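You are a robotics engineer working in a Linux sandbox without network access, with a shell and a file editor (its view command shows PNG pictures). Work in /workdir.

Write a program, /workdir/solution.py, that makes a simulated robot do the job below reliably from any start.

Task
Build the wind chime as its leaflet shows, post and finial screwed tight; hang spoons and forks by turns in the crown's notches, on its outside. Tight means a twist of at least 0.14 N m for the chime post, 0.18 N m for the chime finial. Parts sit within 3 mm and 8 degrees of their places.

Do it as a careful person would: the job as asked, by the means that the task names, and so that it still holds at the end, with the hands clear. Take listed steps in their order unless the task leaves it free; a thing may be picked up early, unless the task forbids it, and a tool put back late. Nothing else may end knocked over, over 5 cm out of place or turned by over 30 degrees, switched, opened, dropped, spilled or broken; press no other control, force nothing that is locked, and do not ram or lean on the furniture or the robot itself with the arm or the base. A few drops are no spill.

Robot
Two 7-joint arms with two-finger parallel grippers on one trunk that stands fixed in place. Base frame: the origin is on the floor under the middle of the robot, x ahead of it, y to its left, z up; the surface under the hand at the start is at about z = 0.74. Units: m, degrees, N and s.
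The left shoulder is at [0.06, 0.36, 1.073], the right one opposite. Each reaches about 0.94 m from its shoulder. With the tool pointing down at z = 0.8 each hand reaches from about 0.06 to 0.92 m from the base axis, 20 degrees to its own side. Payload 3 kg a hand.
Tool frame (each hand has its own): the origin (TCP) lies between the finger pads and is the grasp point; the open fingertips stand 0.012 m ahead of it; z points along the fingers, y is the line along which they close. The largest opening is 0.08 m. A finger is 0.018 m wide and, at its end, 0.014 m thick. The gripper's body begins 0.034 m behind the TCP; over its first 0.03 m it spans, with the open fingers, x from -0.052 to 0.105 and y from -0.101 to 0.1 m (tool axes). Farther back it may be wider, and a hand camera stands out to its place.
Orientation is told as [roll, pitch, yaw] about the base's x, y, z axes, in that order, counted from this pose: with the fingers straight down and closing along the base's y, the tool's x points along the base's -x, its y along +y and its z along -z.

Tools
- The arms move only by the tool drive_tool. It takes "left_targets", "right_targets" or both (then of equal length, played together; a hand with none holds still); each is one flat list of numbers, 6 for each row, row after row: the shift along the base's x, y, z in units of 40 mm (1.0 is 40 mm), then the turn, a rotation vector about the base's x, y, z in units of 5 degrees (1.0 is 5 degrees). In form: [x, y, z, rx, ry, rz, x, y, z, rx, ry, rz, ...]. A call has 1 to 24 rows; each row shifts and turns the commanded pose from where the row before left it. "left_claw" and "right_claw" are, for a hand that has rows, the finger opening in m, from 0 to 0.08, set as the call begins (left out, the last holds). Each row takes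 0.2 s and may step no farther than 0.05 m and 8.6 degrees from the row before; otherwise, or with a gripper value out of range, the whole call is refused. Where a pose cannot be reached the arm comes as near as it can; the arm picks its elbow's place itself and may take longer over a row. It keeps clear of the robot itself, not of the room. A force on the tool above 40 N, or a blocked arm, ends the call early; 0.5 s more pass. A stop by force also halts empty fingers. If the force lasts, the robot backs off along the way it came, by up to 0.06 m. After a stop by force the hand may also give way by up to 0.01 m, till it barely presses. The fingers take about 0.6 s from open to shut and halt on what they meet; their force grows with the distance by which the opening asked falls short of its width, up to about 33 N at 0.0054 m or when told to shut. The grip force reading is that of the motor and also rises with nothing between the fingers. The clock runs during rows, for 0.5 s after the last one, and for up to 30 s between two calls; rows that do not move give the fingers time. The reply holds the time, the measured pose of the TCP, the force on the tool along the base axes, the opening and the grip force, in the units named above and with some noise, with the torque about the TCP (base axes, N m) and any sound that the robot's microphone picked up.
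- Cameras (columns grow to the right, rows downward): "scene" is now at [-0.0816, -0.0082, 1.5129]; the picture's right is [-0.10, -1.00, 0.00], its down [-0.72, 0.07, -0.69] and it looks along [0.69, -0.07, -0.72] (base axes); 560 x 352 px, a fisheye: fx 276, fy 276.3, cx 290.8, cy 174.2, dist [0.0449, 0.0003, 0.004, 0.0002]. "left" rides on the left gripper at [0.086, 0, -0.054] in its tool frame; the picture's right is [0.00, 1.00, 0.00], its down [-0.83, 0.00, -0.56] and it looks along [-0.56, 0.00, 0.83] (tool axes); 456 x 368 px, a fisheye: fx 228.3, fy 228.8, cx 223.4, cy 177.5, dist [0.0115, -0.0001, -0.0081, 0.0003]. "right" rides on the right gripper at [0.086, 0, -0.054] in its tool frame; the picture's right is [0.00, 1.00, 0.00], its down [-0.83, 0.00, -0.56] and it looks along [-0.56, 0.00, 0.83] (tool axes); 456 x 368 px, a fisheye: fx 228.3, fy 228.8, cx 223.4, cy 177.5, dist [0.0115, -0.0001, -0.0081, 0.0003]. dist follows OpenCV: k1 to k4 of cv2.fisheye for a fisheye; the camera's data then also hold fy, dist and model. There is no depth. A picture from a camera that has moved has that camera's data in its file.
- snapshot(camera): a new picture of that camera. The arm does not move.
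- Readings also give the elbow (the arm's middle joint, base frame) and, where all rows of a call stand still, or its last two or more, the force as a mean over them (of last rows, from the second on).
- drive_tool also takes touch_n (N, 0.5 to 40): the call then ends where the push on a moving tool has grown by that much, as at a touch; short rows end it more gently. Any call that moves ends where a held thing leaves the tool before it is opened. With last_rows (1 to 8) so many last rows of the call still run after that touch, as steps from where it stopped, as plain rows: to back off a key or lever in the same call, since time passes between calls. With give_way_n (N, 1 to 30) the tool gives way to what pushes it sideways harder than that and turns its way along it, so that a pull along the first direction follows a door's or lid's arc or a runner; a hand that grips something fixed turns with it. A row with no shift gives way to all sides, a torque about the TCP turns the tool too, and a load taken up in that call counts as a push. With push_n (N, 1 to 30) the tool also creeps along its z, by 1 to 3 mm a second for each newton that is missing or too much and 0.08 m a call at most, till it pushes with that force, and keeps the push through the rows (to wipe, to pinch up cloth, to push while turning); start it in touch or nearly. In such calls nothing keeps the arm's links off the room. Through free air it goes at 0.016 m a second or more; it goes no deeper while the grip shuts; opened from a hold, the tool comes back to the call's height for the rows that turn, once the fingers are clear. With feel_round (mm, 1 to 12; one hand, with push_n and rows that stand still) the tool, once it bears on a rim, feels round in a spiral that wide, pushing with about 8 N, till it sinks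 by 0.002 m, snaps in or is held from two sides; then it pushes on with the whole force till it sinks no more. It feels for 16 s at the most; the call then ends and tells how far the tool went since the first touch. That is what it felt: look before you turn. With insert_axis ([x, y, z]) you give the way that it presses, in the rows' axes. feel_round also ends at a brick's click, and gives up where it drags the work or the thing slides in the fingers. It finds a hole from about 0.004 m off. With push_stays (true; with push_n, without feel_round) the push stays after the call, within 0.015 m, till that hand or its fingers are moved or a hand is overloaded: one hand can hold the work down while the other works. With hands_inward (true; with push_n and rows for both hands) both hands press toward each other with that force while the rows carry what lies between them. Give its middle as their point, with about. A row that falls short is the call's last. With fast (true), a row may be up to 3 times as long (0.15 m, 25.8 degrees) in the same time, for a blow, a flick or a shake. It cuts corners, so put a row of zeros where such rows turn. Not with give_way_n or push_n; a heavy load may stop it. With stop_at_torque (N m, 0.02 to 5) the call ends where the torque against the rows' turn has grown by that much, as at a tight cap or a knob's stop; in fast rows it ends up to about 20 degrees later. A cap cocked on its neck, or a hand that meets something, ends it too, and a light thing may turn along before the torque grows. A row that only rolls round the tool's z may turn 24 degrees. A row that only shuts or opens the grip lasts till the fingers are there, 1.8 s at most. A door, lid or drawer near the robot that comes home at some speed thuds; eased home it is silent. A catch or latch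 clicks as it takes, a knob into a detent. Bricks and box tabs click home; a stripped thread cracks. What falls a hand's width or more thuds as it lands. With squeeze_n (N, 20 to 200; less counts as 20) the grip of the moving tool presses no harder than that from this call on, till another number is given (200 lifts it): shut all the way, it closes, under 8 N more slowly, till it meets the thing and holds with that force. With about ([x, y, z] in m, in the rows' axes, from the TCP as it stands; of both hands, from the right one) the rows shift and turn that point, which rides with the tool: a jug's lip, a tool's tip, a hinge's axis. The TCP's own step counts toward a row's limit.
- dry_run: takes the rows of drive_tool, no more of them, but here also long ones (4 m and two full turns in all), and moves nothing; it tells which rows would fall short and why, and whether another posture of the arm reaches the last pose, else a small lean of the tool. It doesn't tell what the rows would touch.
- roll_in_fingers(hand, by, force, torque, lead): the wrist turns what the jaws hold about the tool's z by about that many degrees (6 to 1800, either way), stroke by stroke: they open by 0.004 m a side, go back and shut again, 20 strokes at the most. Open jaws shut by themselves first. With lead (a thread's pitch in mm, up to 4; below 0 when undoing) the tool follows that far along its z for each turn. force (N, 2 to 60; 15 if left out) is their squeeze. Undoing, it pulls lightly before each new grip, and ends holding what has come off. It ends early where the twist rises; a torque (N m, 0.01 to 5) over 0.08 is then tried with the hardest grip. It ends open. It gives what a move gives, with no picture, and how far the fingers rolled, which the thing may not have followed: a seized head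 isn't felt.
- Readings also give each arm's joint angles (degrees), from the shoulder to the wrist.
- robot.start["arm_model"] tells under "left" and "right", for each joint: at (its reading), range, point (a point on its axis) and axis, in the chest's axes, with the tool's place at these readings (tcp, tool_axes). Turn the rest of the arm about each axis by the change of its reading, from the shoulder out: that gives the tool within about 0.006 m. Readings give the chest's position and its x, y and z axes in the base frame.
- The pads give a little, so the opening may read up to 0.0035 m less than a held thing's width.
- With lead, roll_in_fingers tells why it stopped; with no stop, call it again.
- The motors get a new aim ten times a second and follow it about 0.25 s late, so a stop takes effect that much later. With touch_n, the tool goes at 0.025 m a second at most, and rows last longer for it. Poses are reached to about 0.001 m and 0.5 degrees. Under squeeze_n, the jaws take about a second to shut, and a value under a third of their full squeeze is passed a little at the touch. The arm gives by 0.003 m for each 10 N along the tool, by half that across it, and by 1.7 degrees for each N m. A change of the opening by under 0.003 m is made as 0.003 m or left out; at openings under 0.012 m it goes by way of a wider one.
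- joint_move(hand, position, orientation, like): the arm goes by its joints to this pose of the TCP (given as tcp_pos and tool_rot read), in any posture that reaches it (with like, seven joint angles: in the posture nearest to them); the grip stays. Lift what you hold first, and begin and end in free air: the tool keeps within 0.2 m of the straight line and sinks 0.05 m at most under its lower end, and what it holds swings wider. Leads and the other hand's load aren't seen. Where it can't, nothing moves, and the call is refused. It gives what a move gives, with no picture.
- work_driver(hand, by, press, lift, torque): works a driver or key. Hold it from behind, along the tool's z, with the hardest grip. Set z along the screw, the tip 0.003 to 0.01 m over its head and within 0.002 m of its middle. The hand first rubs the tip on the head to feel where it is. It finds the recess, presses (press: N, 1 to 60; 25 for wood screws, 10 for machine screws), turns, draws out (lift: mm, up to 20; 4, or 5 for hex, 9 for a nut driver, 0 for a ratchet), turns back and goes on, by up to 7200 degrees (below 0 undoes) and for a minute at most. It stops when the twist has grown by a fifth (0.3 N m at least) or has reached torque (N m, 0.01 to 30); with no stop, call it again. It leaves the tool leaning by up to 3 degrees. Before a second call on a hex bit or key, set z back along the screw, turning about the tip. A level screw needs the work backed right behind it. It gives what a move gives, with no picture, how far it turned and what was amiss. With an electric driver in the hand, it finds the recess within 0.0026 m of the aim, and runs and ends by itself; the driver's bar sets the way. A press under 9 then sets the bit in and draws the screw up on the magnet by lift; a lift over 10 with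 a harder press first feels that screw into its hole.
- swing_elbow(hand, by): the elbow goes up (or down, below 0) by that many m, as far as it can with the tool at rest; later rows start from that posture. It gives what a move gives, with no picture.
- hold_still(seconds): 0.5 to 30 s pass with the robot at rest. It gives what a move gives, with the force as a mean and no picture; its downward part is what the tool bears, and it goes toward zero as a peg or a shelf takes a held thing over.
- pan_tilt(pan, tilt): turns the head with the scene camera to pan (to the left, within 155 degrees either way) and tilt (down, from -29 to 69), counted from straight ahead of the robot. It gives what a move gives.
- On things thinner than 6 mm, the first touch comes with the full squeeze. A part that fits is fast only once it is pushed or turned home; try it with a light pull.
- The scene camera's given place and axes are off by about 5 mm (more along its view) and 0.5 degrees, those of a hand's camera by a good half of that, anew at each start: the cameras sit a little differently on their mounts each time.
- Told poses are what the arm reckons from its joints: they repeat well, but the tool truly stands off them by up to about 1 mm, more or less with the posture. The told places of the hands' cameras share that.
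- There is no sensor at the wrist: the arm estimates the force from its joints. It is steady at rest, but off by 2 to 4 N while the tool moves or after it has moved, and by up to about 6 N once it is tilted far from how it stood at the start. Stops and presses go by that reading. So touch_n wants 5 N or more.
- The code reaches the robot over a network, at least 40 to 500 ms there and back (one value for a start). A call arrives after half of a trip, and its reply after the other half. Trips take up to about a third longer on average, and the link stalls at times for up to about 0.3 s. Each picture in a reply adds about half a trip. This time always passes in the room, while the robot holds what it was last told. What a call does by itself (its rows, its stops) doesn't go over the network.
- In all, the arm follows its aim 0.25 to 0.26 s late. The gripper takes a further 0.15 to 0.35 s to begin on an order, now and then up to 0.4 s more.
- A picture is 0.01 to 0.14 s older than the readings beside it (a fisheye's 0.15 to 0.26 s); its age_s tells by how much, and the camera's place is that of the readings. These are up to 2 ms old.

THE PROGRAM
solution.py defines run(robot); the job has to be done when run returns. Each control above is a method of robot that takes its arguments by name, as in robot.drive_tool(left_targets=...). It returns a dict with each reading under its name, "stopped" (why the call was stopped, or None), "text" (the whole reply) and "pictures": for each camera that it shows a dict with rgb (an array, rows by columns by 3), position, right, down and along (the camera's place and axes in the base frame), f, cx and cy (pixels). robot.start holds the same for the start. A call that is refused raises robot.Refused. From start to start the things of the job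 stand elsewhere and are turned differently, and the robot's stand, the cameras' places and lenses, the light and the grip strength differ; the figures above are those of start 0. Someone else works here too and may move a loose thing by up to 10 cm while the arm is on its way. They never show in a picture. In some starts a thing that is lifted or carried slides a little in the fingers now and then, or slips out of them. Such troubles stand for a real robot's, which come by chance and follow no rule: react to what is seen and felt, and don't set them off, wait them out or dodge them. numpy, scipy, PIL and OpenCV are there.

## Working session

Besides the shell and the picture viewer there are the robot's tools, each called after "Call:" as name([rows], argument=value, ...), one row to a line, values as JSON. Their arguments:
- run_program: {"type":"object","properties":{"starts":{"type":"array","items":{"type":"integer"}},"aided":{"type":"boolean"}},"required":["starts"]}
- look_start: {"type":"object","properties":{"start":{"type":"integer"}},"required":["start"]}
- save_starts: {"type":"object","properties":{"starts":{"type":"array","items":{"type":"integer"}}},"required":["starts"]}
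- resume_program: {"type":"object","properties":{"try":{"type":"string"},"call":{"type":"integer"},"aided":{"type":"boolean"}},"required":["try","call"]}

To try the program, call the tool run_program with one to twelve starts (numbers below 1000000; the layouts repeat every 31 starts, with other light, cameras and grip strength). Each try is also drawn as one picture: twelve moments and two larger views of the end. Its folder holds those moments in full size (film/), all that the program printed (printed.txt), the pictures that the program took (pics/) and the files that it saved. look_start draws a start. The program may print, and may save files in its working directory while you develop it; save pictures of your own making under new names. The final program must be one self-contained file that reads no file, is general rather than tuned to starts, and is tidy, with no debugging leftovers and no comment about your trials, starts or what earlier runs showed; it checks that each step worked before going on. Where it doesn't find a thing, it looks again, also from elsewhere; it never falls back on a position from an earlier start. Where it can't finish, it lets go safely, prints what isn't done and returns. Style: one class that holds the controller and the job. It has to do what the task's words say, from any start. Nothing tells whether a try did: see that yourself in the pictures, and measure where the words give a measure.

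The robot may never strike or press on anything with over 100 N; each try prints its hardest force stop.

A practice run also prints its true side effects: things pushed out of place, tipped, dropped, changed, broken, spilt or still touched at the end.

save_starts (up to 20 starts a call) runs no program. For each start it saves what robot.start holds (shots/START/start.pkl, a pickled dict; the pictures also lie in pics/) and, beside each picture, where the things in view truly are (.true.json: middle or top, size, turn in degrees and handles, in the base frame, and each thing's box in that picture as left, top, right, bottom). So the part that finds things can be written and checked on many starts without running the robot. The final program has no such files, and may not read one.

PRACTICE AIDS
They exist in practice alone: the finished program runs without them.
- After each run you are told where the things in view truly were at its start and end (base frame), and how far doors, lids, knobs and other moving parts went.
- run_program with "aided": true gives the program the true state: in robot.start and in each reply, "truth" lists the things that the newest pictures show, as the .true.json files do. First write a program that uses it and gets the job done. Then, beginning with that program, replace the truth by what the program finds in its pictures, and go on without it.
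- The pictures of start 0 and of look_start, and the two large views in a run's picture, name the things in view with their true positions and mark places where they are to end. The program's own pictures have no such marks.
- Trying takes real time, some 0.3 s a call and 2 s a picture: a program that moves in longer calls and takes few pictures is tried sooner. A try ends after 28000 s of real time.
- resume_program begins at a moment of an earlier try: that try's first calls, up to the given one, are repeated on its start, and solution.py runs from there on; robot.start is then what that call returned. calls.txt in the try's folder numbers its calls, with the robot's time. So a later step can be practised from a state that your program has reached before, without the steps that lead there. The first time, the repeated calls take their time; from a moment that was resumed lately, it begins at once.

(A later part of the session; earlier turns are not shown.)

Call:
run_program(starts=[26,27,28,29,30,14,15,21,20,24,0,1], aided=true)

```text
start 26: the program ran to its end; ended at 503 s after 341 calls; force stops 0; side effects: chime post on the floor; picture: runs/031_start26/film.png
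truly, at the start (base frame, m): chime foot middle [0.827, -0.117, 0.757], turned 28.0 degrees; clapper disc middle [0.568, 0.126, 0.754], turned 71.0 degrees; copper tube middle [0.775, 0.215, 0.783], turned -90.0 degrees; chime bead middle [0.613, 0.31, 0.75], turned 87.0 degrees; copper crown middle [0.8, 0.09, 0.757], turned -90.0 degrees; chime bead middle [0.71, 0.301, 0.75], turned 82.0 degrees; chime dome middle [0.67, 0.065, 0.761], turned -90.0 degrees; chime spoon middle [0.695, -0.305, 0.831], turned -104.0 degrees; chime fork middle [0.766, -0.351, 0.831], turned -104.0 degrees; chime spoon middle [0.682, -0.357, 0.831], turned -104.0 degrees; chime fork middle [0.753, -0.404, 0.831], turned -104.0 degrees; chime spoon middle [0.669, -0.41, 0.831], turned -104.0 degrees; chime fork middle [0.74, -0.456, 0.831], turned -104.0 degrees; chime spoon middle [0.656, -0.462, 0.831], turned -104.0 degrees; chime fork middle [0.727, -0.509, 0.831], turned -104.0 degrees; chime post middle [0.845, 0.215, 0.864], turned -90.0 degrees
truly, at the end (base frame, m): chime foot middle [0.612, -0.082, 0.757], turned 23.0 degrees; clapper disc middle [0.568, 0.126, 0.754], turned 71.0 degrees; copper tube middle [0.775, 0.215, 0.783], turned -90.0 degrees; chime bead middle [0.613, 0.31, 0.75], turned 87.0 degrees; copper crown middle [0.8, 0.09, 0.757], turned -90.0 degrees; chime bead middle [0.71, 0.301, 0.75], turned 82.0 degrees; chime dome middle [0.67, 0.065, 0.761], turned -90.0 degrees; chime spoon middle [0.695, -0.305, 0.831], turned -104.0 degrees; chime fork middle [0.766, -0.351, 0.831], turned -104.0 degrees; chime spoon middle [0.682, -0.357, 0.831], turned -104.0 degrees; chime fork middle [0.753, -0.404, 0.831], turned -104.0 degrees; chime spoon middle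 [0.669, -0.41, 0.831], turned -104.0 degrees; chime fork middle [0.74, -0.456, 0.831], turned -104.0 degrees; chime spoon middle [0.656, -0.462, 0.831], turned -104.0 degrees; chime fork middle [0.727, -0.509, 0.831], turned -104.0 degrees; chime post middle [0.585, -0.175, 0.009], turned -95.0 degrees
Trouble: the post is not between the fingers
Trouble: the post is not to be found
Trouble: the post is not to be found
Trouble: the post could not be grasped
Not done: screw on the post, put on the disc, put on the tube, put on the bead 1, put on the crown, put on the bead 2, put on the dome, screw on the finial, find the notches, hang spoon 1, hang spoon 2, hang spoon 3, hang spoon 4, hang fork 1, hang fork 2, hang fork 3, hang fork 4, take the hand clear

END cpu 43

start 27: the program ran to its end; ended at 1612 s after 833 calls; force stops 1, the hardest at 41 N; side effects: none; picture: runs/031_start27/film.png
truly, at the start (base frame, m): chime foot middle [0.754, -0.06, 0.757], turned 161.0 degrees; clapper disc middle [0.64, 0.245, 0.756], turned -90.0 degrees; copper tube middle [0.775, 0.265, 0.783], turned -90.0 degrees; chime bead middle [0.662, 0.38, 0.75], turned -165.0 degrees; copper crown middle [0.8, 0.14, 0.757], turned -90.0 degrees; chime bead middle [0.566, 0.158, 0.75], turned -105.0 degrees; chime dome middle [0.67, 0.115, 0.761], turned -90.0 degrees; chime spoon middle [0.698, -0.265, 0.831], turned -115.0 degrees; chime fork middle [0.759, -0.324, 0.831], turned -115.0 degrees; chime spoon middle [0.675, -0.314, 0.831], turned -115.0 degrees; chime fork middle [0.736, -0.373, 0.831], turned -115.0 degrees; chime spoon middle [0.653, -0.363, 0.831], turned -115.0 degrees; chime fork middle [0.714, -0.422, 0.831], turned -115.0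 degrees; chime spoon middle [0.63, -0.412, 0.831], turned -115.0 degrees; chime fork middle [0.691, -0.471, 0.831], turned -115.0 degrees; chime post middle [0.845, 0.265, 0.864], turned -90.0 degrees
truly, at the end (base frame, m): chime foot middle [0.629, -0.031, 0.757], turned 86.0 degrees; clapper disc middle [0.629, -0.031, 0.82], turned -178.0 degrees; copper tube middle [0.629, -0.031, 0.863], turned -178.0 degrees; chime bead middle [0.629, -0.031, 0.908], turned 160.0 degrees; copper crown middle [0.629, -0.031, 0.927], turned -104.0 degrees; chime bead middle [0.629, -0.031, 0.946], turned -115.0 degrees; chime dome middle [0.629, -0.031, 0.969], turned -36.0 degrees; chime spoon middle [0.561, -0.014, 0.884], turned -105.0 degrees; chime fork middle [0.593, 0.028, 0.884], turned -150.0 degrees; chime spoon middle [0.612, -0.099, 0.884], turned -16.0 degrees; chime fork middle [0.57, -0.067, 0.884], turned -60.0 degrees; chime spoon middle [0.697, -0.049, 0.884], turned 75.0 degrees; chime fork middle [0.665, -0.091, 0.884], turned 30.0 degrees; chime spoon middle [0.647, 0.037, 0.884], turned 164.0 degrees; chime fork middle [0.689, 0.005, 0.884], turned 120.0 degrees; chime post middle [0.629, -0.031, 0.878], turned 158.0 degrees
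Trouble: the left hand met something

END cpu 46

start 28: the program ran to its end; ended at 1936 s after 1136 calls; force stops 0; side effects: none; picture: runs/031_start28/film.png
truly, at the start (base frame, m): chime foot middle [0.739, -0.074, 0.757], turned -112.0 degrees; clapper disc middle [0.616, 0.303, 0.756], turned 30.0 degrees; copper tube middle [0.771, 0.274, 0.783], turned -86.0 degrees; chime bead middle [0.618, 0.207, 0.758], turned -87.0 degrees; copper crown middle [0.803, 0.151, 0.757], turned -86.0 degrees; chime bead middle [0.59, 0.129, 0.758], turned -77.0 degrees; chime dome middle [0.675, 0.118, 0.761], turned -86.0 degrees; chime spoon middle [0.691, -0.246, 0.831], turned -99.0 degrees; chime fork middle [0.765, -0.287, 0.831], turned -99.0 degrees; chime spoon middle [0.682, -0.3, 0.831], turned -99.0 degrees; chime fork middle [0.756, -0.341, 0.831], turned -99.0 degrees; chime spoon middle [0.673, -0.353, 0.831], turned -99.0 degrees; chime fork middle [0.747, -0.394, 0.831], turned -99.0 degrees; chime spoon middle [0.664, -0.406, 0.831], turned -99.0 degrees; chime fork middle [0.738, -0.447, 0.831], turned -99.0 degrees; chime post middle [0.841, 0.279, 0.864], turned -86.0 degrees
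truly, at the end (base frame, m): chime foot middle [0.605, -0.031, 0.757], turned -160.0 degrees; clapper disc middle [0.605, -0.031, 0.82], turned -88.0 degrees; copper tube middle [0.605, -0.032, 0.863], turned -177.0 degrees; chime bead middle [0.605, -0.032, 0.908], turned -2.0 degrees; copper crown middle [0.605, -0.031, 0.927], turned -149.0 degrees; chime bead middle [0.605, -0.031, 0.946], turned -25.0 degrees; chime dome middle [0.605, -0.031, 0.969], turned -60.0 degrees; chime spoon middle [0.537, -0.015, 0.884], turned -104.0 degrees; chime fork middle [0.765, -0.287, 0.831], turned -99.0 degrees; chime spoon middle [0.588, -0.099, 0.884], turned -13.0 degrees; chime fork middle [0.756, -0.341, 0.831], turned -99.0 degrees; chime spoon middle [0.673, -0.047, 0.884], turned 77.0 degrees; chime fork middle [0.747, -0.394, 0.831], turned -99.0 degrees; chime spoon middle [0.621, 0.036, 0.884], turned 166.0 degrees; chime fork middle [0.738, -0.447, 0.831], turned -99.0 degrees; chime post middle [0.605, -0.031, 0.878], turned -163.0 degrees
Trouble: the bead 1 does not go on
Trouble: the bead 1 does not go on
Trouble: the spoon 4 is not down in its notch
Trouble: the spoon 4 is lost
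Trouble: the spoon 4 is lost
Trouble: the spoon 4 is lost
Not done: hang spoon 4, hang fork 1, hang fork 2, hang fork 3, hang fork 4, take the hand clear

END cpu 47

start 29: the program ran to its end; ended at 830 s after 394 calls; force stops 0; side effects: chime crown is still touched; picture: runs/031_start29/film.png
truly, at the start (base frame, m): chime foot middle [0.831, -0.165, 0.757], turned 163.0 degrees; clapper disc middle [0.64, 0.145, 0.756], turned -90.0 degrees; copper tube middle [0.775, 0.165, 0.783], turned -90.0 degrees; chime bead middle [0.648, 0.27, 0.75], turned 180.0 degrees; copper crown middle [0.8, 0.04, 0.757], turned -90.0 degrees; chime bead middle [0.597, 0.001, 0.758], turned 74.0 degrees; chime dome middle [0.67, 0.015, 0.761], turned -90.0 degrees; chime spoon middle [0.768, -0.311, 0.831], turned -112.0 degrees; chime fork middle [0.832, -0.367, 0.831], turned -112.0 degrees; chime spoon middle [0.748, -0.361, 0.831], turned -112.0 degrees; chime fork middle [0.811, -0.417, 0.831], turned -112.0 degrees; chime spoon middle [0.727, -0.411, 0.831], turned -112.0 degrees; chime fork middle [0.79, -0.467, 0.831], turned -112.0 degrees; chime spoon middle [0.706, -0.461, 0.831], turned -112.0 degrees; chime fork middle [0.77, -0.517, 0.831], turned -112.0 degrees; chime post middle [0.845, 0.165, 0.864], turned -90.0 degrees
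truly, at the end (base frame, m): chime foot middle [0.604, -0.135, 0.757], turned 144.0 degrees; clapper disc middle [0.605, -0.135, 0.82], turned 175.0 degrees; copper tube middle [0.604, -0.135, 0.863], turned 178.0 degrees; chime bead middle [0.648, 0.27, 0.75], turned 180.0 degrees; copper crown middle [0.614, 0.199, 1.243], turned -29.0 degrees; chime bead middle [0.604, -0.136, 0.908], turned 158.0 degrees; chime dome middle [0.67, 0.015, 0.761], turned -90.0 degrees; chime spoon middle [0.766, -0.312, 0.831], turned -113.0 degrees; chime fork middle [0.829, -0.368, 0.831], turned -112.0 degrees; chime spoon middle [0.746, -0.362, 0.831], turned -112.0 degrees; chime fork middle [0.809, -0.418, 0.831], turned -112.0 degrees; chime spoon middle [0.726, -0.412, 0.831], turned -112.0 degrees; chime fork middle [0.789, -0.468, 0.831], turned -112.0 degrees; chime spoon middle [0.705, -0.462, 0.831], turned -112.0 degrees; chime fork middle [0.769, -0.518, 0.831], turned -112.0 degrees; chime post middle [0.604, -0.135, 0.878], turned -133.0 degrees
Trouble: the chime is not to be seen
Trouble: there is no room to set down the crown
Trouble: there is no room to set down the crown
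Trouble: there is no room to set down the crown
Trouble: there is no room to set down the crown
Trouble: there is no room to set down the crown
Trouble: there is no room to set down the crown
Trouble: there is no room to set down the crown
Not done: put on the crown, put on the bead 2, put on the dome, screw on the finial, find the notches, hang spoon 1, hang spoon 2, hang spoon 3, hang spoon 4, hang fork 1, hang fork 2, hang fork 3, hang fork 4, take the hand clear

END cpu 34

start 30: the program ran to its end; ended at 772 s after 417 calls; force stops 0; side effects: chime bead1 on the floor; picture: runs/031_start30/film.png
truly, at the start (base frame, m): chime foot middle [0.8, -0.095, 0.757], turned 173.0 degrees; clapper disc middle [0.599, 0.272, 0.756], turned 167.0 degrees; copper tube middle [0.775, 0.265, 0.783], turned -90.0 degrees; chime bead middle [0.605, 0.14, 0.758], turned 155.0 degrees; copper crown middle [0.8, 0.14, 0.757], turned -90.0 degrees; chime bead middle [0.708, 0.318, 0.75], turned -87.0 degrees; chime dome middle [0.67, 0.115, 0.761], turned -90.0 degrees; chime spoon middle [0.689, -0.25, 0.831], turned -109.0 degrees; chime fork middle [0.756, -0.302, 0.831], turned -109.0 degrees; chime spoon middle [0.672, -0.301, 0.831], turned -109.0 degrees; chime fork middle [0.738, -0.354, 0.831], turned -109.0 degrees; chime spoon middle [0.654, -0.352, 0.831], turned -109.0 degrees; chime fork middle [0.721, -0.405, 0.831], turned -109.0 degrees; chime spoon middle [0.637, -0.403, 0.831], turned -109.0 degrees; chime fork middle [0.704, -0.456, 0.831], turned -109.0 degrees; chime post middle [0.845, 0.265, 0.864], turned -90.0 degrees
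truly, at the end (base frame, m): chime foot middle [0.625, -0.034, 0.757], turned 159.0 degrees; clapper disc middle [0.625, -0.034, 0.82], turned 48.0 degrees; copper tube middle [0.625, -0.034, 0.863], turned -179.0 degrees; chime bead middle [0.605, 0.14, 0.758], turned 155.0 degrees; copper crown middle [0.8, 0.14, 0.757], turned -90.0 degrees; chime dome middle [0.67, 0.115, 0.761], turned -90.0 degrees; chime spoon middle [0.689, -0.25, 0.831], turned -109.0 degrees; chime fork middle [0.756, -0.302, 0.831], turned -109.0 degrees; chime spoon middle [0.672, -0.301, 0.831], turned -109.0 degrees; chime fork middle [0.738, -0.354, 0.831], turned -109.0 degrees; chime spoon middle [0.654, -0.352, 0.831], turned -109.0 degrees; chime fork middle [0.721, -0.405, 0.831], turned -109.0 degrees; chime spoon middle [0.637, -0.403, 0.831], turned -109.0 degrees; chime fork middle [0.704, -0.456, 0.831], turned -109.0 degrees; chime post middle [0.625, -0.034, 0.878], turned -144.0 degrees; chime finial middle [0.76, 0.366, 0.751], turned -113.0 degrees
Trouble: the bead 1 slipped out of the fingers
Trouble: the bead 1 is not to be found
Trouble: the bead 1 is not to be found
Trouble: the bead 1 is not to be found
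Not done: put on the bead 1, put on the crown, put on the bead 2, put on the dome, screw on the finial, find the notches, hang spoon 1, hang spoon 2, hang spoon 3, hang spoon 4, hang fork 1, hang fork 2, hang fork 3, hang fork 4, take the hand clear

END cpu 29

start 14: the program ran to its end; ended at 326 s after 197 calls; force stops 0; side effects: none; picture: runs/031_start14/film.png
truly, at the start (base frame, m): chime foot middle [0.79, -0.039, 0.757], turned -53.0 degrees; clapper disc middle [0.672, 0.359, 0.756], turned 123.0 degrees; copper tube middle [0.82, 0.325, 0.783], turned -90.0 degrees; chime bead middle [0.736, 0.234, 0.758], turned 164.0 degrees; copper crown middle [0.844, 0.2, 0.757], turned -90.0 degrees; chime bead middle [0.639, 0.2, 0.758], turned -157.0 degrees; chime dome middle [0.714, 0.175, 0.761], turned -90.0 degrees; chime spoon middle [0.744, -0.204, 0.831], turned -83.0 degrees; chime fork middle [0.827, -0.222, 0.831], turned -83.0 degrees; chime spoon middle [0.75, -0.257, 0.831], turned -83.0 degrees; chime fork middle [0.833, -0.276, 0.831], turned -83.0 degrees; chime spoon middle [0.756, -0.311, 0.831], turned -83.0 degrees; chime fork middle [0.839, -0.33, 0.831], turned -83.0 degrees; chime spoon middle [0.763, -0.365, 0.831], turned -83.0 degrees; chime fork middle [0.845, -0.383, 0.831], turned -83.0 degrees; chime post middle [0.89, 0.324, 0.864], turned -90.0 degrees
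truly, at the end (base frame, m): chime foot middle [0.79, -0.039, 0.757], turned -53.0 degrees; clapper disc middle [0.672, 0.359, 0.756], turned 123.0 degrees; copper tube middle [0.82, 0.325, 0.783], turned -90.0 degrees; chime bead middle [0.736, 0.234, 0.758], turned 164.0 degrees; copper crown middle [0.844, 0.2, 0.757], turned -90.0 degrees; chime bead middle [0.639, 0.2, 0.758], turned -157.0 degrees; chime dome middle [0.714, 0.175, 0.761], turned -90.0 degrees; chime spoon middle [0.744, -0.204, 0.831], turned -83.0 degrees; chime fork middle [0.827, -0.222, 0.831], turned -83.0 degrees; chime spoon middle [0.75, -0.257, 0.831], turned -83.0 degrees; chime fork middle [0.833, -0.276, 0.831], turned -83.0 degrees; chime spoon middle [0.756, -0.311, 0.831], turned -83.0 degrees; chime fork middle [0.839, -0.33, 0.831], turned -83.0 degrees; chime spoon middle [0.763, -0.365, 0.831], turned -83.0 degrees; chime fork middle [0.845, -0.383, 0.831], turned -83.0 degrees; chime post middle [0.89, 0.324, 0.864], turned -90.0 degrees
Trouble: the finial is not to be found
Trouble: the finial is not to be found
Trouble: the finial is not to be found
Trouble: the finial is not to be found
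Not done: place the foot, screw on the post, put on the disc, put on the tube, put on the bead 1, put on the crown, put on the bead 2, put on the dome, screw on the finial, find the notches, hang spoon 1, hang spoon 2, hang spoon 3, hang spoon 4, hang fork 1, hang fork 2, hang fork 3, hang fork 4, take the hand clear

END cpu 23

start 15: the program ran to its end; ended at 520 s after 349 calls; force stops 0; side effects: none; picture: runs/031_start15/film.png
truly, at the start (base frame, m): chime foot middle [0.748, -0.039, 0.757], turned -99.0 degrees; clapper disc middle [0.586, 0.338, 0.756], turned 179.0 degrees; copper tube middle [0.771, 0.308, 0.783], turned -89.0 degrees; chime bead middle [0.693, 0.313, 0.758], turned 97.0 degrees; copper crown middle [0.797, 0.183, 0.757], turned -89.0 degrees; chime bead middle [0.579, 0.265, 0.758], turned 130.0 degrees; chime dome middle [0.674, 0.212, 0.761], turned -158.0 degrees; chime spoon middle [0.678, -0.187, 0.831], turned -113.0 degrees; chime fork middle [0.741, -0.244, 0.831], turned -113.0 degrees; chime spoon middle [0.657, -0.237, 0.831], turned -113.0 degrees; chime fork middle [0.72, -0.294, 0.831], turned -113.0 degrees; chime spoon middle [0.636, -0.287, 0.831], turned -113.0 degrees; chime fork middle [0.699, -0.344, 0.831], turned -113.0 degrees; chime spoon middle [0.615, -0.337, 0.831], turned -113.0 degrees; chime fork middle [0.678, -0.394, 0.831], turned -113.0 degrees; chime post middle [0.841, 0.309, 0.864], turned -89.0 degrees
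truly, at the end (base frame, m): chime foot middle [0.612, 0.016, 0.757], turned -100.0 degrees; clapper disc middle [0.586, 0.338, 0.756], turned 179.0 degrees; copper tube middle [0.771, 0.308, 0.783], turned -89.0 degrees; chime bead middle [0.693, 0.313, 0.758], turned 97.0 degrees; copper crown middle [0.797, 0.183, 0.757], turned -89.0 degrees; chime bead middle [0.579, 0.265, 0.758], turned 130.0 degrees; chime dome middle [0.674, 0.212, 0.761], turned -158.0 degrees; chime spoon middle [0.678, -0.187, 0.831], turned -113.0 degrees; chime fork middle [0.741, -0.244, 0.831], turned -113.0 degrees; chime spoon middle [0.657, -0.237, 0.831], turned -113.0 degrees; chime fork middle [0.72, -0.294, 0.831], turned -113.0 degrees; chime spoon middle [0.636, -0.287, 0.831], turned -113.0 degrees; chime fork middle [0.699, -0.344, 0.831], turned -113.0 degrees; chime spoon middle [0.615, -0.337, 0.831], turned -113.0 degrees; chime fork middle [0.678, -0.394, 0.831], turned -113.0 degrees; chime post middle [0.586, 0.046, 0.878], turned -124.0 degrees
Trouble: the post slipped out of the fingers
Trouble: the post could not be grasped
Trouble: the post could not be grasped
Trouble: the post could not be grasped
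Not done: screw on the post, put on the disc, put on the tube, put on the bead 1, put on the crown, put on the bead 2, put on the dome, screw on the finial, find the notches, hang spoon 1, hang spoon 2, hang spoon 3, hang spoon 4, hang fork 1, hang fork 2, hang fork 3, hang fork 4, take the hand clear

END cpu 49

start 21: the program ran to its end; ended at 1488 s after 745 calls; force stops 0; side effects: none; picture: runs/031_start21/film.png
truly, at the start (base frame, m): chime foot middle [0.733, -0.013, 0.757], turned -10.0 degrees; clapper disc middle [0.595, 0.344, 0.756], turned -75.0 degrees; copper tube middle [0.766, 0.331, 0.783], turned -82.0 degrees; chime bead middle [0.681, 0.319, 0.758], turned -171.0 degrees; copper crown middle [0.809, 0.211, 0.757], turned -82.0 degrees; chime bead middle [0.63, 0.273, 0.758], turned 91.0 degrees; chime dome middle [0.666, 0.19, 0.761], turned -154.0 degrees; chime spoon middle [0.69, -0.144, 0.831], turned -91.0 degrees; chime fork middle [0.77, -0.173, 0.831], turned -91.0 degrees; chime spoon middle [0.689, -0.198, 0.831], turned -91.0 degrees; chime fork middle [0.769, -0.227, 0.831], turned -91.0 degrees; chime spoon middle [0.688, -0.252, 0.831], turned -91.0 degrees; chime fork middle [0.768, -0.281, 0.831], turned -91.0 degrees; chime spoon middle [0.688, -0.306, 0.831], turned -91.0 degrees; chime fork middle [0.767, -0.335, 0.831], turned -91.0 degrees; chime post middle [0.836, 0.341, 0.864], turned -82.0 degrees
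truly, at the end (base frame, m): chime foot middle [0.599, 0.016, 0.757], turned -25.0 degrees; clapper disc middle [0.6, 0.016, 0.82], turned -176.0 degrees; copper tube middle [0.6, 0.015, 0.863], turned -176.0 degrees; chime bead middle [0.6, 0.016, 0.908], turned -125.0 degrees; copper crown middle [0.599, 0.016, 0.927], turned -103.0 degrees; chime bead middle [0.6, 0.016, 0.946], turned 64.0 degrees; chime dome middle [0.599, 0.016, 0.969], turned 157.0 degrees; chime spoon middle [0.531, 0.031, 0.884], turned -103.0 degrees; chime fork middle [0.562, 0.075, 0.884], turned -147.0 degrees; chime spoon middle [0.583, -0.052, 0.884], turned -13.0 degrees; chime fork middle [0.54, -0.021, 0.884], turned -56.0 degrees; chime spoon middle [0.668, 0.001, 0.884], turned 77.0 degrees; chime fork middle [0.636, -0.042, 0.884], turned 32.0 degrees; chime spoon middle [0.614, 0.084, 0.884], turned 167.0 degrees; chime fork middle [0.658, 0.053, 0.884], turned 123.0 degrees; chime post middle [0.599, 0.016, 0.878], turned -125.0 degrees

END cpu 43

start 20: the program ran to its end; ended at 1537 s after 964 calls; force stops 0; side effects: none; picture: runs/031_start20/film.png
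truly, at the start (base frame, m): chime foot middle [0.838, -0.066, 0.757], turned 5.0 degrees; clapper disc middle [0.571, 0.137, 0.755], turned 27.0 degrees; copper tube middle [0.775, 0.265, 0.783], turned -90.0 degrees; chime bead middle [0.721, 0.285, 0.758], turned -62.0 degrees; copper crown middle [0.8, 0.14, 0.757], turned -90.0 degrees; chime bead middle [0.635, 0.353, 0.75], turned 54.0 degrees; chime dome middle [0.706, 0.36, 0.753], turned 163.0 degrees; chime spoon middle [0.626, -0.209, 0.831], turned -80.0 degrees; chime fork middle [0.71, -0.223, 0.831], turned -80.0 degrees; chime spoon middle [0.635, -0.263, 0.831], turned -80.0 degrees; chime fork middle [0.719, -0.276, 0.831], turned -80.0 degrees; chime spoon middle [0.645, -0.316, 0.831], turned -80.0 degrees; chime fork middle [0.728, -0.329, 0.831], turned -80.0 degrees; chime spoon middle [0.654, -0.369, 0.831], turned -80.0 degrees; chime fork middle [0.738, -0.383, 0.831], turned -80.0 degrees; chime post middle [0.845, 0.265, 0.864], turned -90.0 degrees
truly, at the end (base frame, m): chime foot middle [0.649, -0.021, 0.757], turned 6.0 degrees; clapper disc middle [0.649, -0.02, 0.82], turned 4.0 degrees; copper tube middle [0.649, -0.021, 0.863], turned -176.0 degrees; chime bead middle [0.65, -0.021, 0.908], turned -6.0 degrees; copper crown middle [0.649, -0.021, 0.927], turned -100.0 degrees; chime bead middle [0.65, -0.02, 0.946], turned -23.0 degrees; chime dome middle [0.706, 0.36, 0.753], turned 163.0 degrees; chime spoon middle [0.626, -0.209, 0.831], turned -80.0 degrees; chime fork middle [0.71, -0.223, 0.831], turned -80.0 degrees; chime spoon middle [0.635, -0.263, 0.831], turned -80.0 degrees; chime fork middle [0.719, -0.276, 0.831], turned -80.0 degrees; chime spoon middle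 [0.645, -0.316, 0.831], turned -80.0 degrees; chime fork middle [0.728, -0.329, 0.831], turned -80.0 degrees; chime spoon middle [0.654, -0.369, 0.831], turned -80.0 degrees; chime fork middle [0.738, -0.383, 0.831], turned -80.0 degrees; chime post middle [0.649, -0.021, 0.878], turned -127.0 degrees
Trouble: the bead 2 is not on its seat
Trouble: the bead 2 is not to be found
Trouble: the bead 2 is not to be found
Trouble: the bead 2 is not to be found
Not done: put on the bead 2, put on the dome, screw on the finial, find the notches, hang spoon 1, hang spoon 2, hang spoon 3, hang spoon 4, hang fork 1, hang fork 2, hang fork 3, hang fork 4, take the hand clear

END cpu 82

start 24: the program ran to its end; ended at 870 s after 509 calls; force stops 0; side effects: chime crown is still touched; picture: runs/031_start24/film.png
truly, at the start (base frame, m): chime foot middle [0.788, -0.085, 0.757], turned 127.0 degrees; clapper disc middle [0.691, 0.221, 0.756], turned -143.0 degrees; copper tube middle [0.825, 0.265, 0.783], turned -90.0 degrees; chime bead middle [0.764, 0.361, 0.75], turned 59.0 degrees; copper crown middle [0.85, 0.14, 0.757], turned -90.0 degrees; chime bead middle [0.666, 0.127, 0.758], turned -116.0 degrees; chime dome middle [0.692, 0.382, 0.753], turned 150.0 degrees; chime spoon middle [0.671, -0.266, 0.831], turned -74.0 degrees; chime fork middle [0.755, -0.27, 0.831], turned -74.0 degrees; chime spoon middle [0.686, -0.317, 0.831], turned -74.0 degrees; chime fork middle [0.771, -0.322, 0.831], turned -74.0 degrees; chime spoon middle [0.701, -0.369, 0.831], turned -74.0 degrees; chime fork middle [0.786, -0.373, 0.831], turned -74.0 degrees; chime spoon middle [0.716, -0.421, 0.831], turned -74.0 degrees; chime fork middle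 [0.801, -0.425, 0.831], turned -74.0 degrees; chime post middle [0.895, 0.265, 0.864], turned -90.0 degrees
truly, at the end (base frame, m): chime foot middle [0.652, -0.044, 0.757], turned 134.0 degrees; clapper disc middle [0.652, -0.045, 0.82], turned 138.0 degrees; copper tube middle [0.652, -0.045, 0.863], turned -177.0 degrees; chime bead middle [0.764, 0.361, 0.75], turned 59.0 degrees; copper crown middle [0.653, -0.046, 1.237], turned -102.0 degrees; chime bead middle [0.652, -0.045, 0.908], turned -134.0 degrees; chime dome middle [0.692, 0.382, 0.753], turned 150.0 degrees; chime spoon middle [0.671, -0.266, 0.831], turned -74.0 degrees; chime fork middle [0.755, -0.27, 0.831], turned -74.0 degrees; chime spoon middle [0.686, -0.317, 0.831], turned -74.0 degrees; chime fork middle [0.771, -0.322, 0.831], turned -74.0 degrees; chime spoon middle [0.701, -0.369, 0.831], turned -74.0 degrees; chime fork middle [0.786, -0.373, 0.831], turned -74.0 degrees; chime spoon middle [0.716, -0.421, 0.831], turned -74.0 degrees; chime fork middle [0.801, -0.425, 0.831], turned -74.0 degrees; chime post middle [0.652, -0.044, 0.878], turned -118.0 degrees
Trouble: the crown does not go on
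Trouble: there is no room to set down the crown
Trouble: there is no room to set down the crown
Trouble: there is no room to set down the crown
Trouble: there is no room to set down the crown
Trouble: there is no room to set down the crown
Trouble: there is no room to set down the crown
Trouble: there is no room to set down the crown
Not done: put on the crown, put on the bead 2, put on the dome, screw on the finial, find the notches, hang spoon 1, hang spoon 2, hang spoon 3, hang spoon 4, hang fork 1, hang fork 2, hang fork 3, hang fork 4, take the hand clear

END cpu 29

start 0: the program ran to its end; ended at 1391 s after 704 calls; force stops 0; side effects: none; picture: runs/031_start0/film.png
truly, at the start (base frame, m): chime foot middle [0.718, -0.135, 0.757], turned 70.0 degrees; clapper disc middle [0.64, 0.195, 0.756], turned -90.0 degrees; copper tube middle [0.775, 0.215, 0.783], turned -90.0 degrees; chime bead middle [0.646, 0.282, 0.75], turned -10.0 degrees; copper crown middle [0.8, 0.09, 0.757], turned -90.0 degrees; chime bead middle [0.667, 0.327, 0.75], turned 177.0 degrees; chime dome middle [0.67, 0.065, 0.761], turned -90.0 degrees; chime spoon middle [0.702, -0.295, 0.831], turned -85.0 degrees; chime fork middle [0.784, -0.316, 0.831], turned -85.0 degrees; chime spoon middle [0.707, -0.349, 0.831], turned -85.0 degrees; chime fork middle [0.789, -0.37, 0.831], turned -85.0 degrees; chime spoon middle [0.711, -0.403, 0.831], turned -85.0 degrees; chime fork middle [0.794, -0.424, 0.831], turned -85.0 degrees; chime spoon middle [0.716, -0.457, 0.831], turned -85.0 degrees; chime fork middle [0.798, -0.478, 0.831], turned -85.0 degrees; chime post middle [0.845, 0.215, 0.864], turned -90.0 degrees
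truly, at the end (base frame, m): chime foot middle [0.606, -0.081, 0.757], turned 49.0 degrees; clapper disc middle [0.606, -0.08, 0.82], turned 178.0 degrees; copper tube middle [0.606, -0.081, 0.863], turned 179.0 degrees; chime bead middle [0.606, -0.08, 0.908], turned 49.0 degrees; copper crown middle [0.605, -0.081, 0.927], turned -109.0 degrees; chime bead middle [0.605, -0.081, 0.946], turned 139.0 degrees; chime dome middle [0.605, -0.081, 0.969], turned -66.0 degrees; chime spoon middle [0.539, -0.059, 0.884], turned -108.0 degrees; chime fork middle [0.573, -0.019, 0.884], turned -154.0 degrees; chime spoon middle [0.583, -0.148, 0.884], turned -19.0 degrees; chime fork middle [0.543, -0.113, 0.884], turned -63.0 degrees; chime spoon middle [0.672, -0.104, 0.884], turned 72.0 degrees; chime fork middle [0.636, -0.144, 0.884], turned 25.0 degrees; chime spoon middle [0.628, -0.015, 0.884], turned 160.0 degrees; chime fork middle [0.669, -0.05, 0.884], turned 115.0 degrees; chime post middle [0.606, -0.081, 0.878], turned -133.0 degrees

END cpu 42

start 1: the program ran to its end; ended at 1835 s after 882 calls; force stops 0; side effects: none; picture: runs/031_start1/film.png
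truly, at the start (base frame, m): chime foot middle [0.782, -0.082, 0.757], turned -112.0 degrees; clapper disc middle [0.64, 0.245, 0.756], turned -90.0 degrees; copper tube middle [0.775, 0.265, 0.783], turned -90.0 degrees; chime bead middle [0.601, 0.356, 0.75], turned -62.0 degrees; copper crown middle [0.8, 0.14, 0.757], turned -90.0 degrees; chime bead middle [0.558, 0.167, 0.75], turned -101.0 degrees; chime dome middle [0.67, 0.115, 0.761], turned -90.0 degrees; chime spoon middle [0.66, -0.266, 0.831], turned -84.0 degrees; chime fork middle [0.743, -0.285, 0.831], turned -84.0 degrees; chime spoon middle [0.666, -0.319, 0.831], turned -84.0 degrees; chime fork middle [0.748, -0.339, 0.831], turned -84.0 degrees; chime spoon middle [0.671, -0.373, 0.831], turned -84.0 degrees; chime fork middle [0.754, -0.392, 0.831], turned -84.0 degrees; chime spoon middle [0.677, -0.427, 0.831], turned -84.0 degrees; chime fork middle [0.76, -0.446, 0.831], turned -84.0 degrees; chime post middle [0.845, 0.265, 0.864], turned -90.0 degrees
truly, at the end (base frame, m): chime foot middle [0.605, -0.031, 0.757], turned -135.0 degrees; clapper disc middle [0.605, -0.031, 0.82], turned -178.0 degrees; copper tube middle [0.605, -0.032, 0.863], turned -178.0 degrees; chime bead middle [0.604, -0.032, 0.908], turned -53.0 degrees; copper crown middle [0.604, -0.031, 0.927], turned -104.0 degrees; chime bead middle [0.604, -0.031, 0.946], turned -138.0 degrees; chime dome middle [0.605, -0.032, 0.969], turned -61.0 degrees; chime spoon middle [0.568, 0.029, 0.884], turned -148.0 degrees; chime fork middle [0.622, 0.037, 0.884], turned 167.0 degrees; chime spoon middle [0.544, -0.066, 0.884], turned -59.0 degrees; chime fork middle [0.536, -0.014, 0.884], turned -104.0 degrees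; chime spoon middle [0.64, -0.091, 0.884], turned 28.0 degrees; chime fork middle [0.586, -0.098, 0.884], turned -15.0 degrees; chime spoon middle [0.665, 0.003, 0.884], turned 118.0 degrees; chime fork middle [0.672, -0.048, 0.884], turned 77.0 degrees; chime post middle [0.605, -0.031, 0.878], turned -147.0 degrees
Trouble: the dome slipped out of the fingers
Trouble: the finial slipped out of the fingers

END cpu 49
```

```bash
cd /workdir && wc -l src/*.py && ls dev
```

```text
   53 src/a_head.py
  331 src/b_see.py
   98 src/c_shapes.py
  163 src/d_room.py
  424 src/e_robot.py
  685 src/f_job.py
 1754 total
base.py
build.sh
debug.py
e1.py
e10.py
e11.py
e12.py
e2.py
e3.py
e4.py
e5.py
e6.py
e7.py
e8.py
e9.py
ed.py
kin.py
lg.sh
mall.sh
mock.py
old_shapes.py
p1.py
p10.py
p11.py
p12.py
p13.py
p14.py
p15.py
p2.py
p3.py
p4.py
p5.py
p6.py
p7.py
p8.py
p9.py
r.py
t1.py
t10.py
t11.py
t12.py
t13.py
t14.py
t15.py
t16.py
t17.py
t18.py
t19.py
t2.py
t20.py
t21.py
t22.py
t23.py
t24.py
t25.py
t26.py
t27.py
t28.py
t29.py
t3.py
t30.py
t31.py
t32.py
t33.py
t34.py
t35.py
t36.py
t37.py
t38.py
t39.py
t4.py
t40.py
t41.py
t42.py
t43.py
t44.py
t45.py
t46.py
t47.py
t5.py
t6.py
t7.py
t8.py
t9.py
tools.py
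tr.sh
v.py
```

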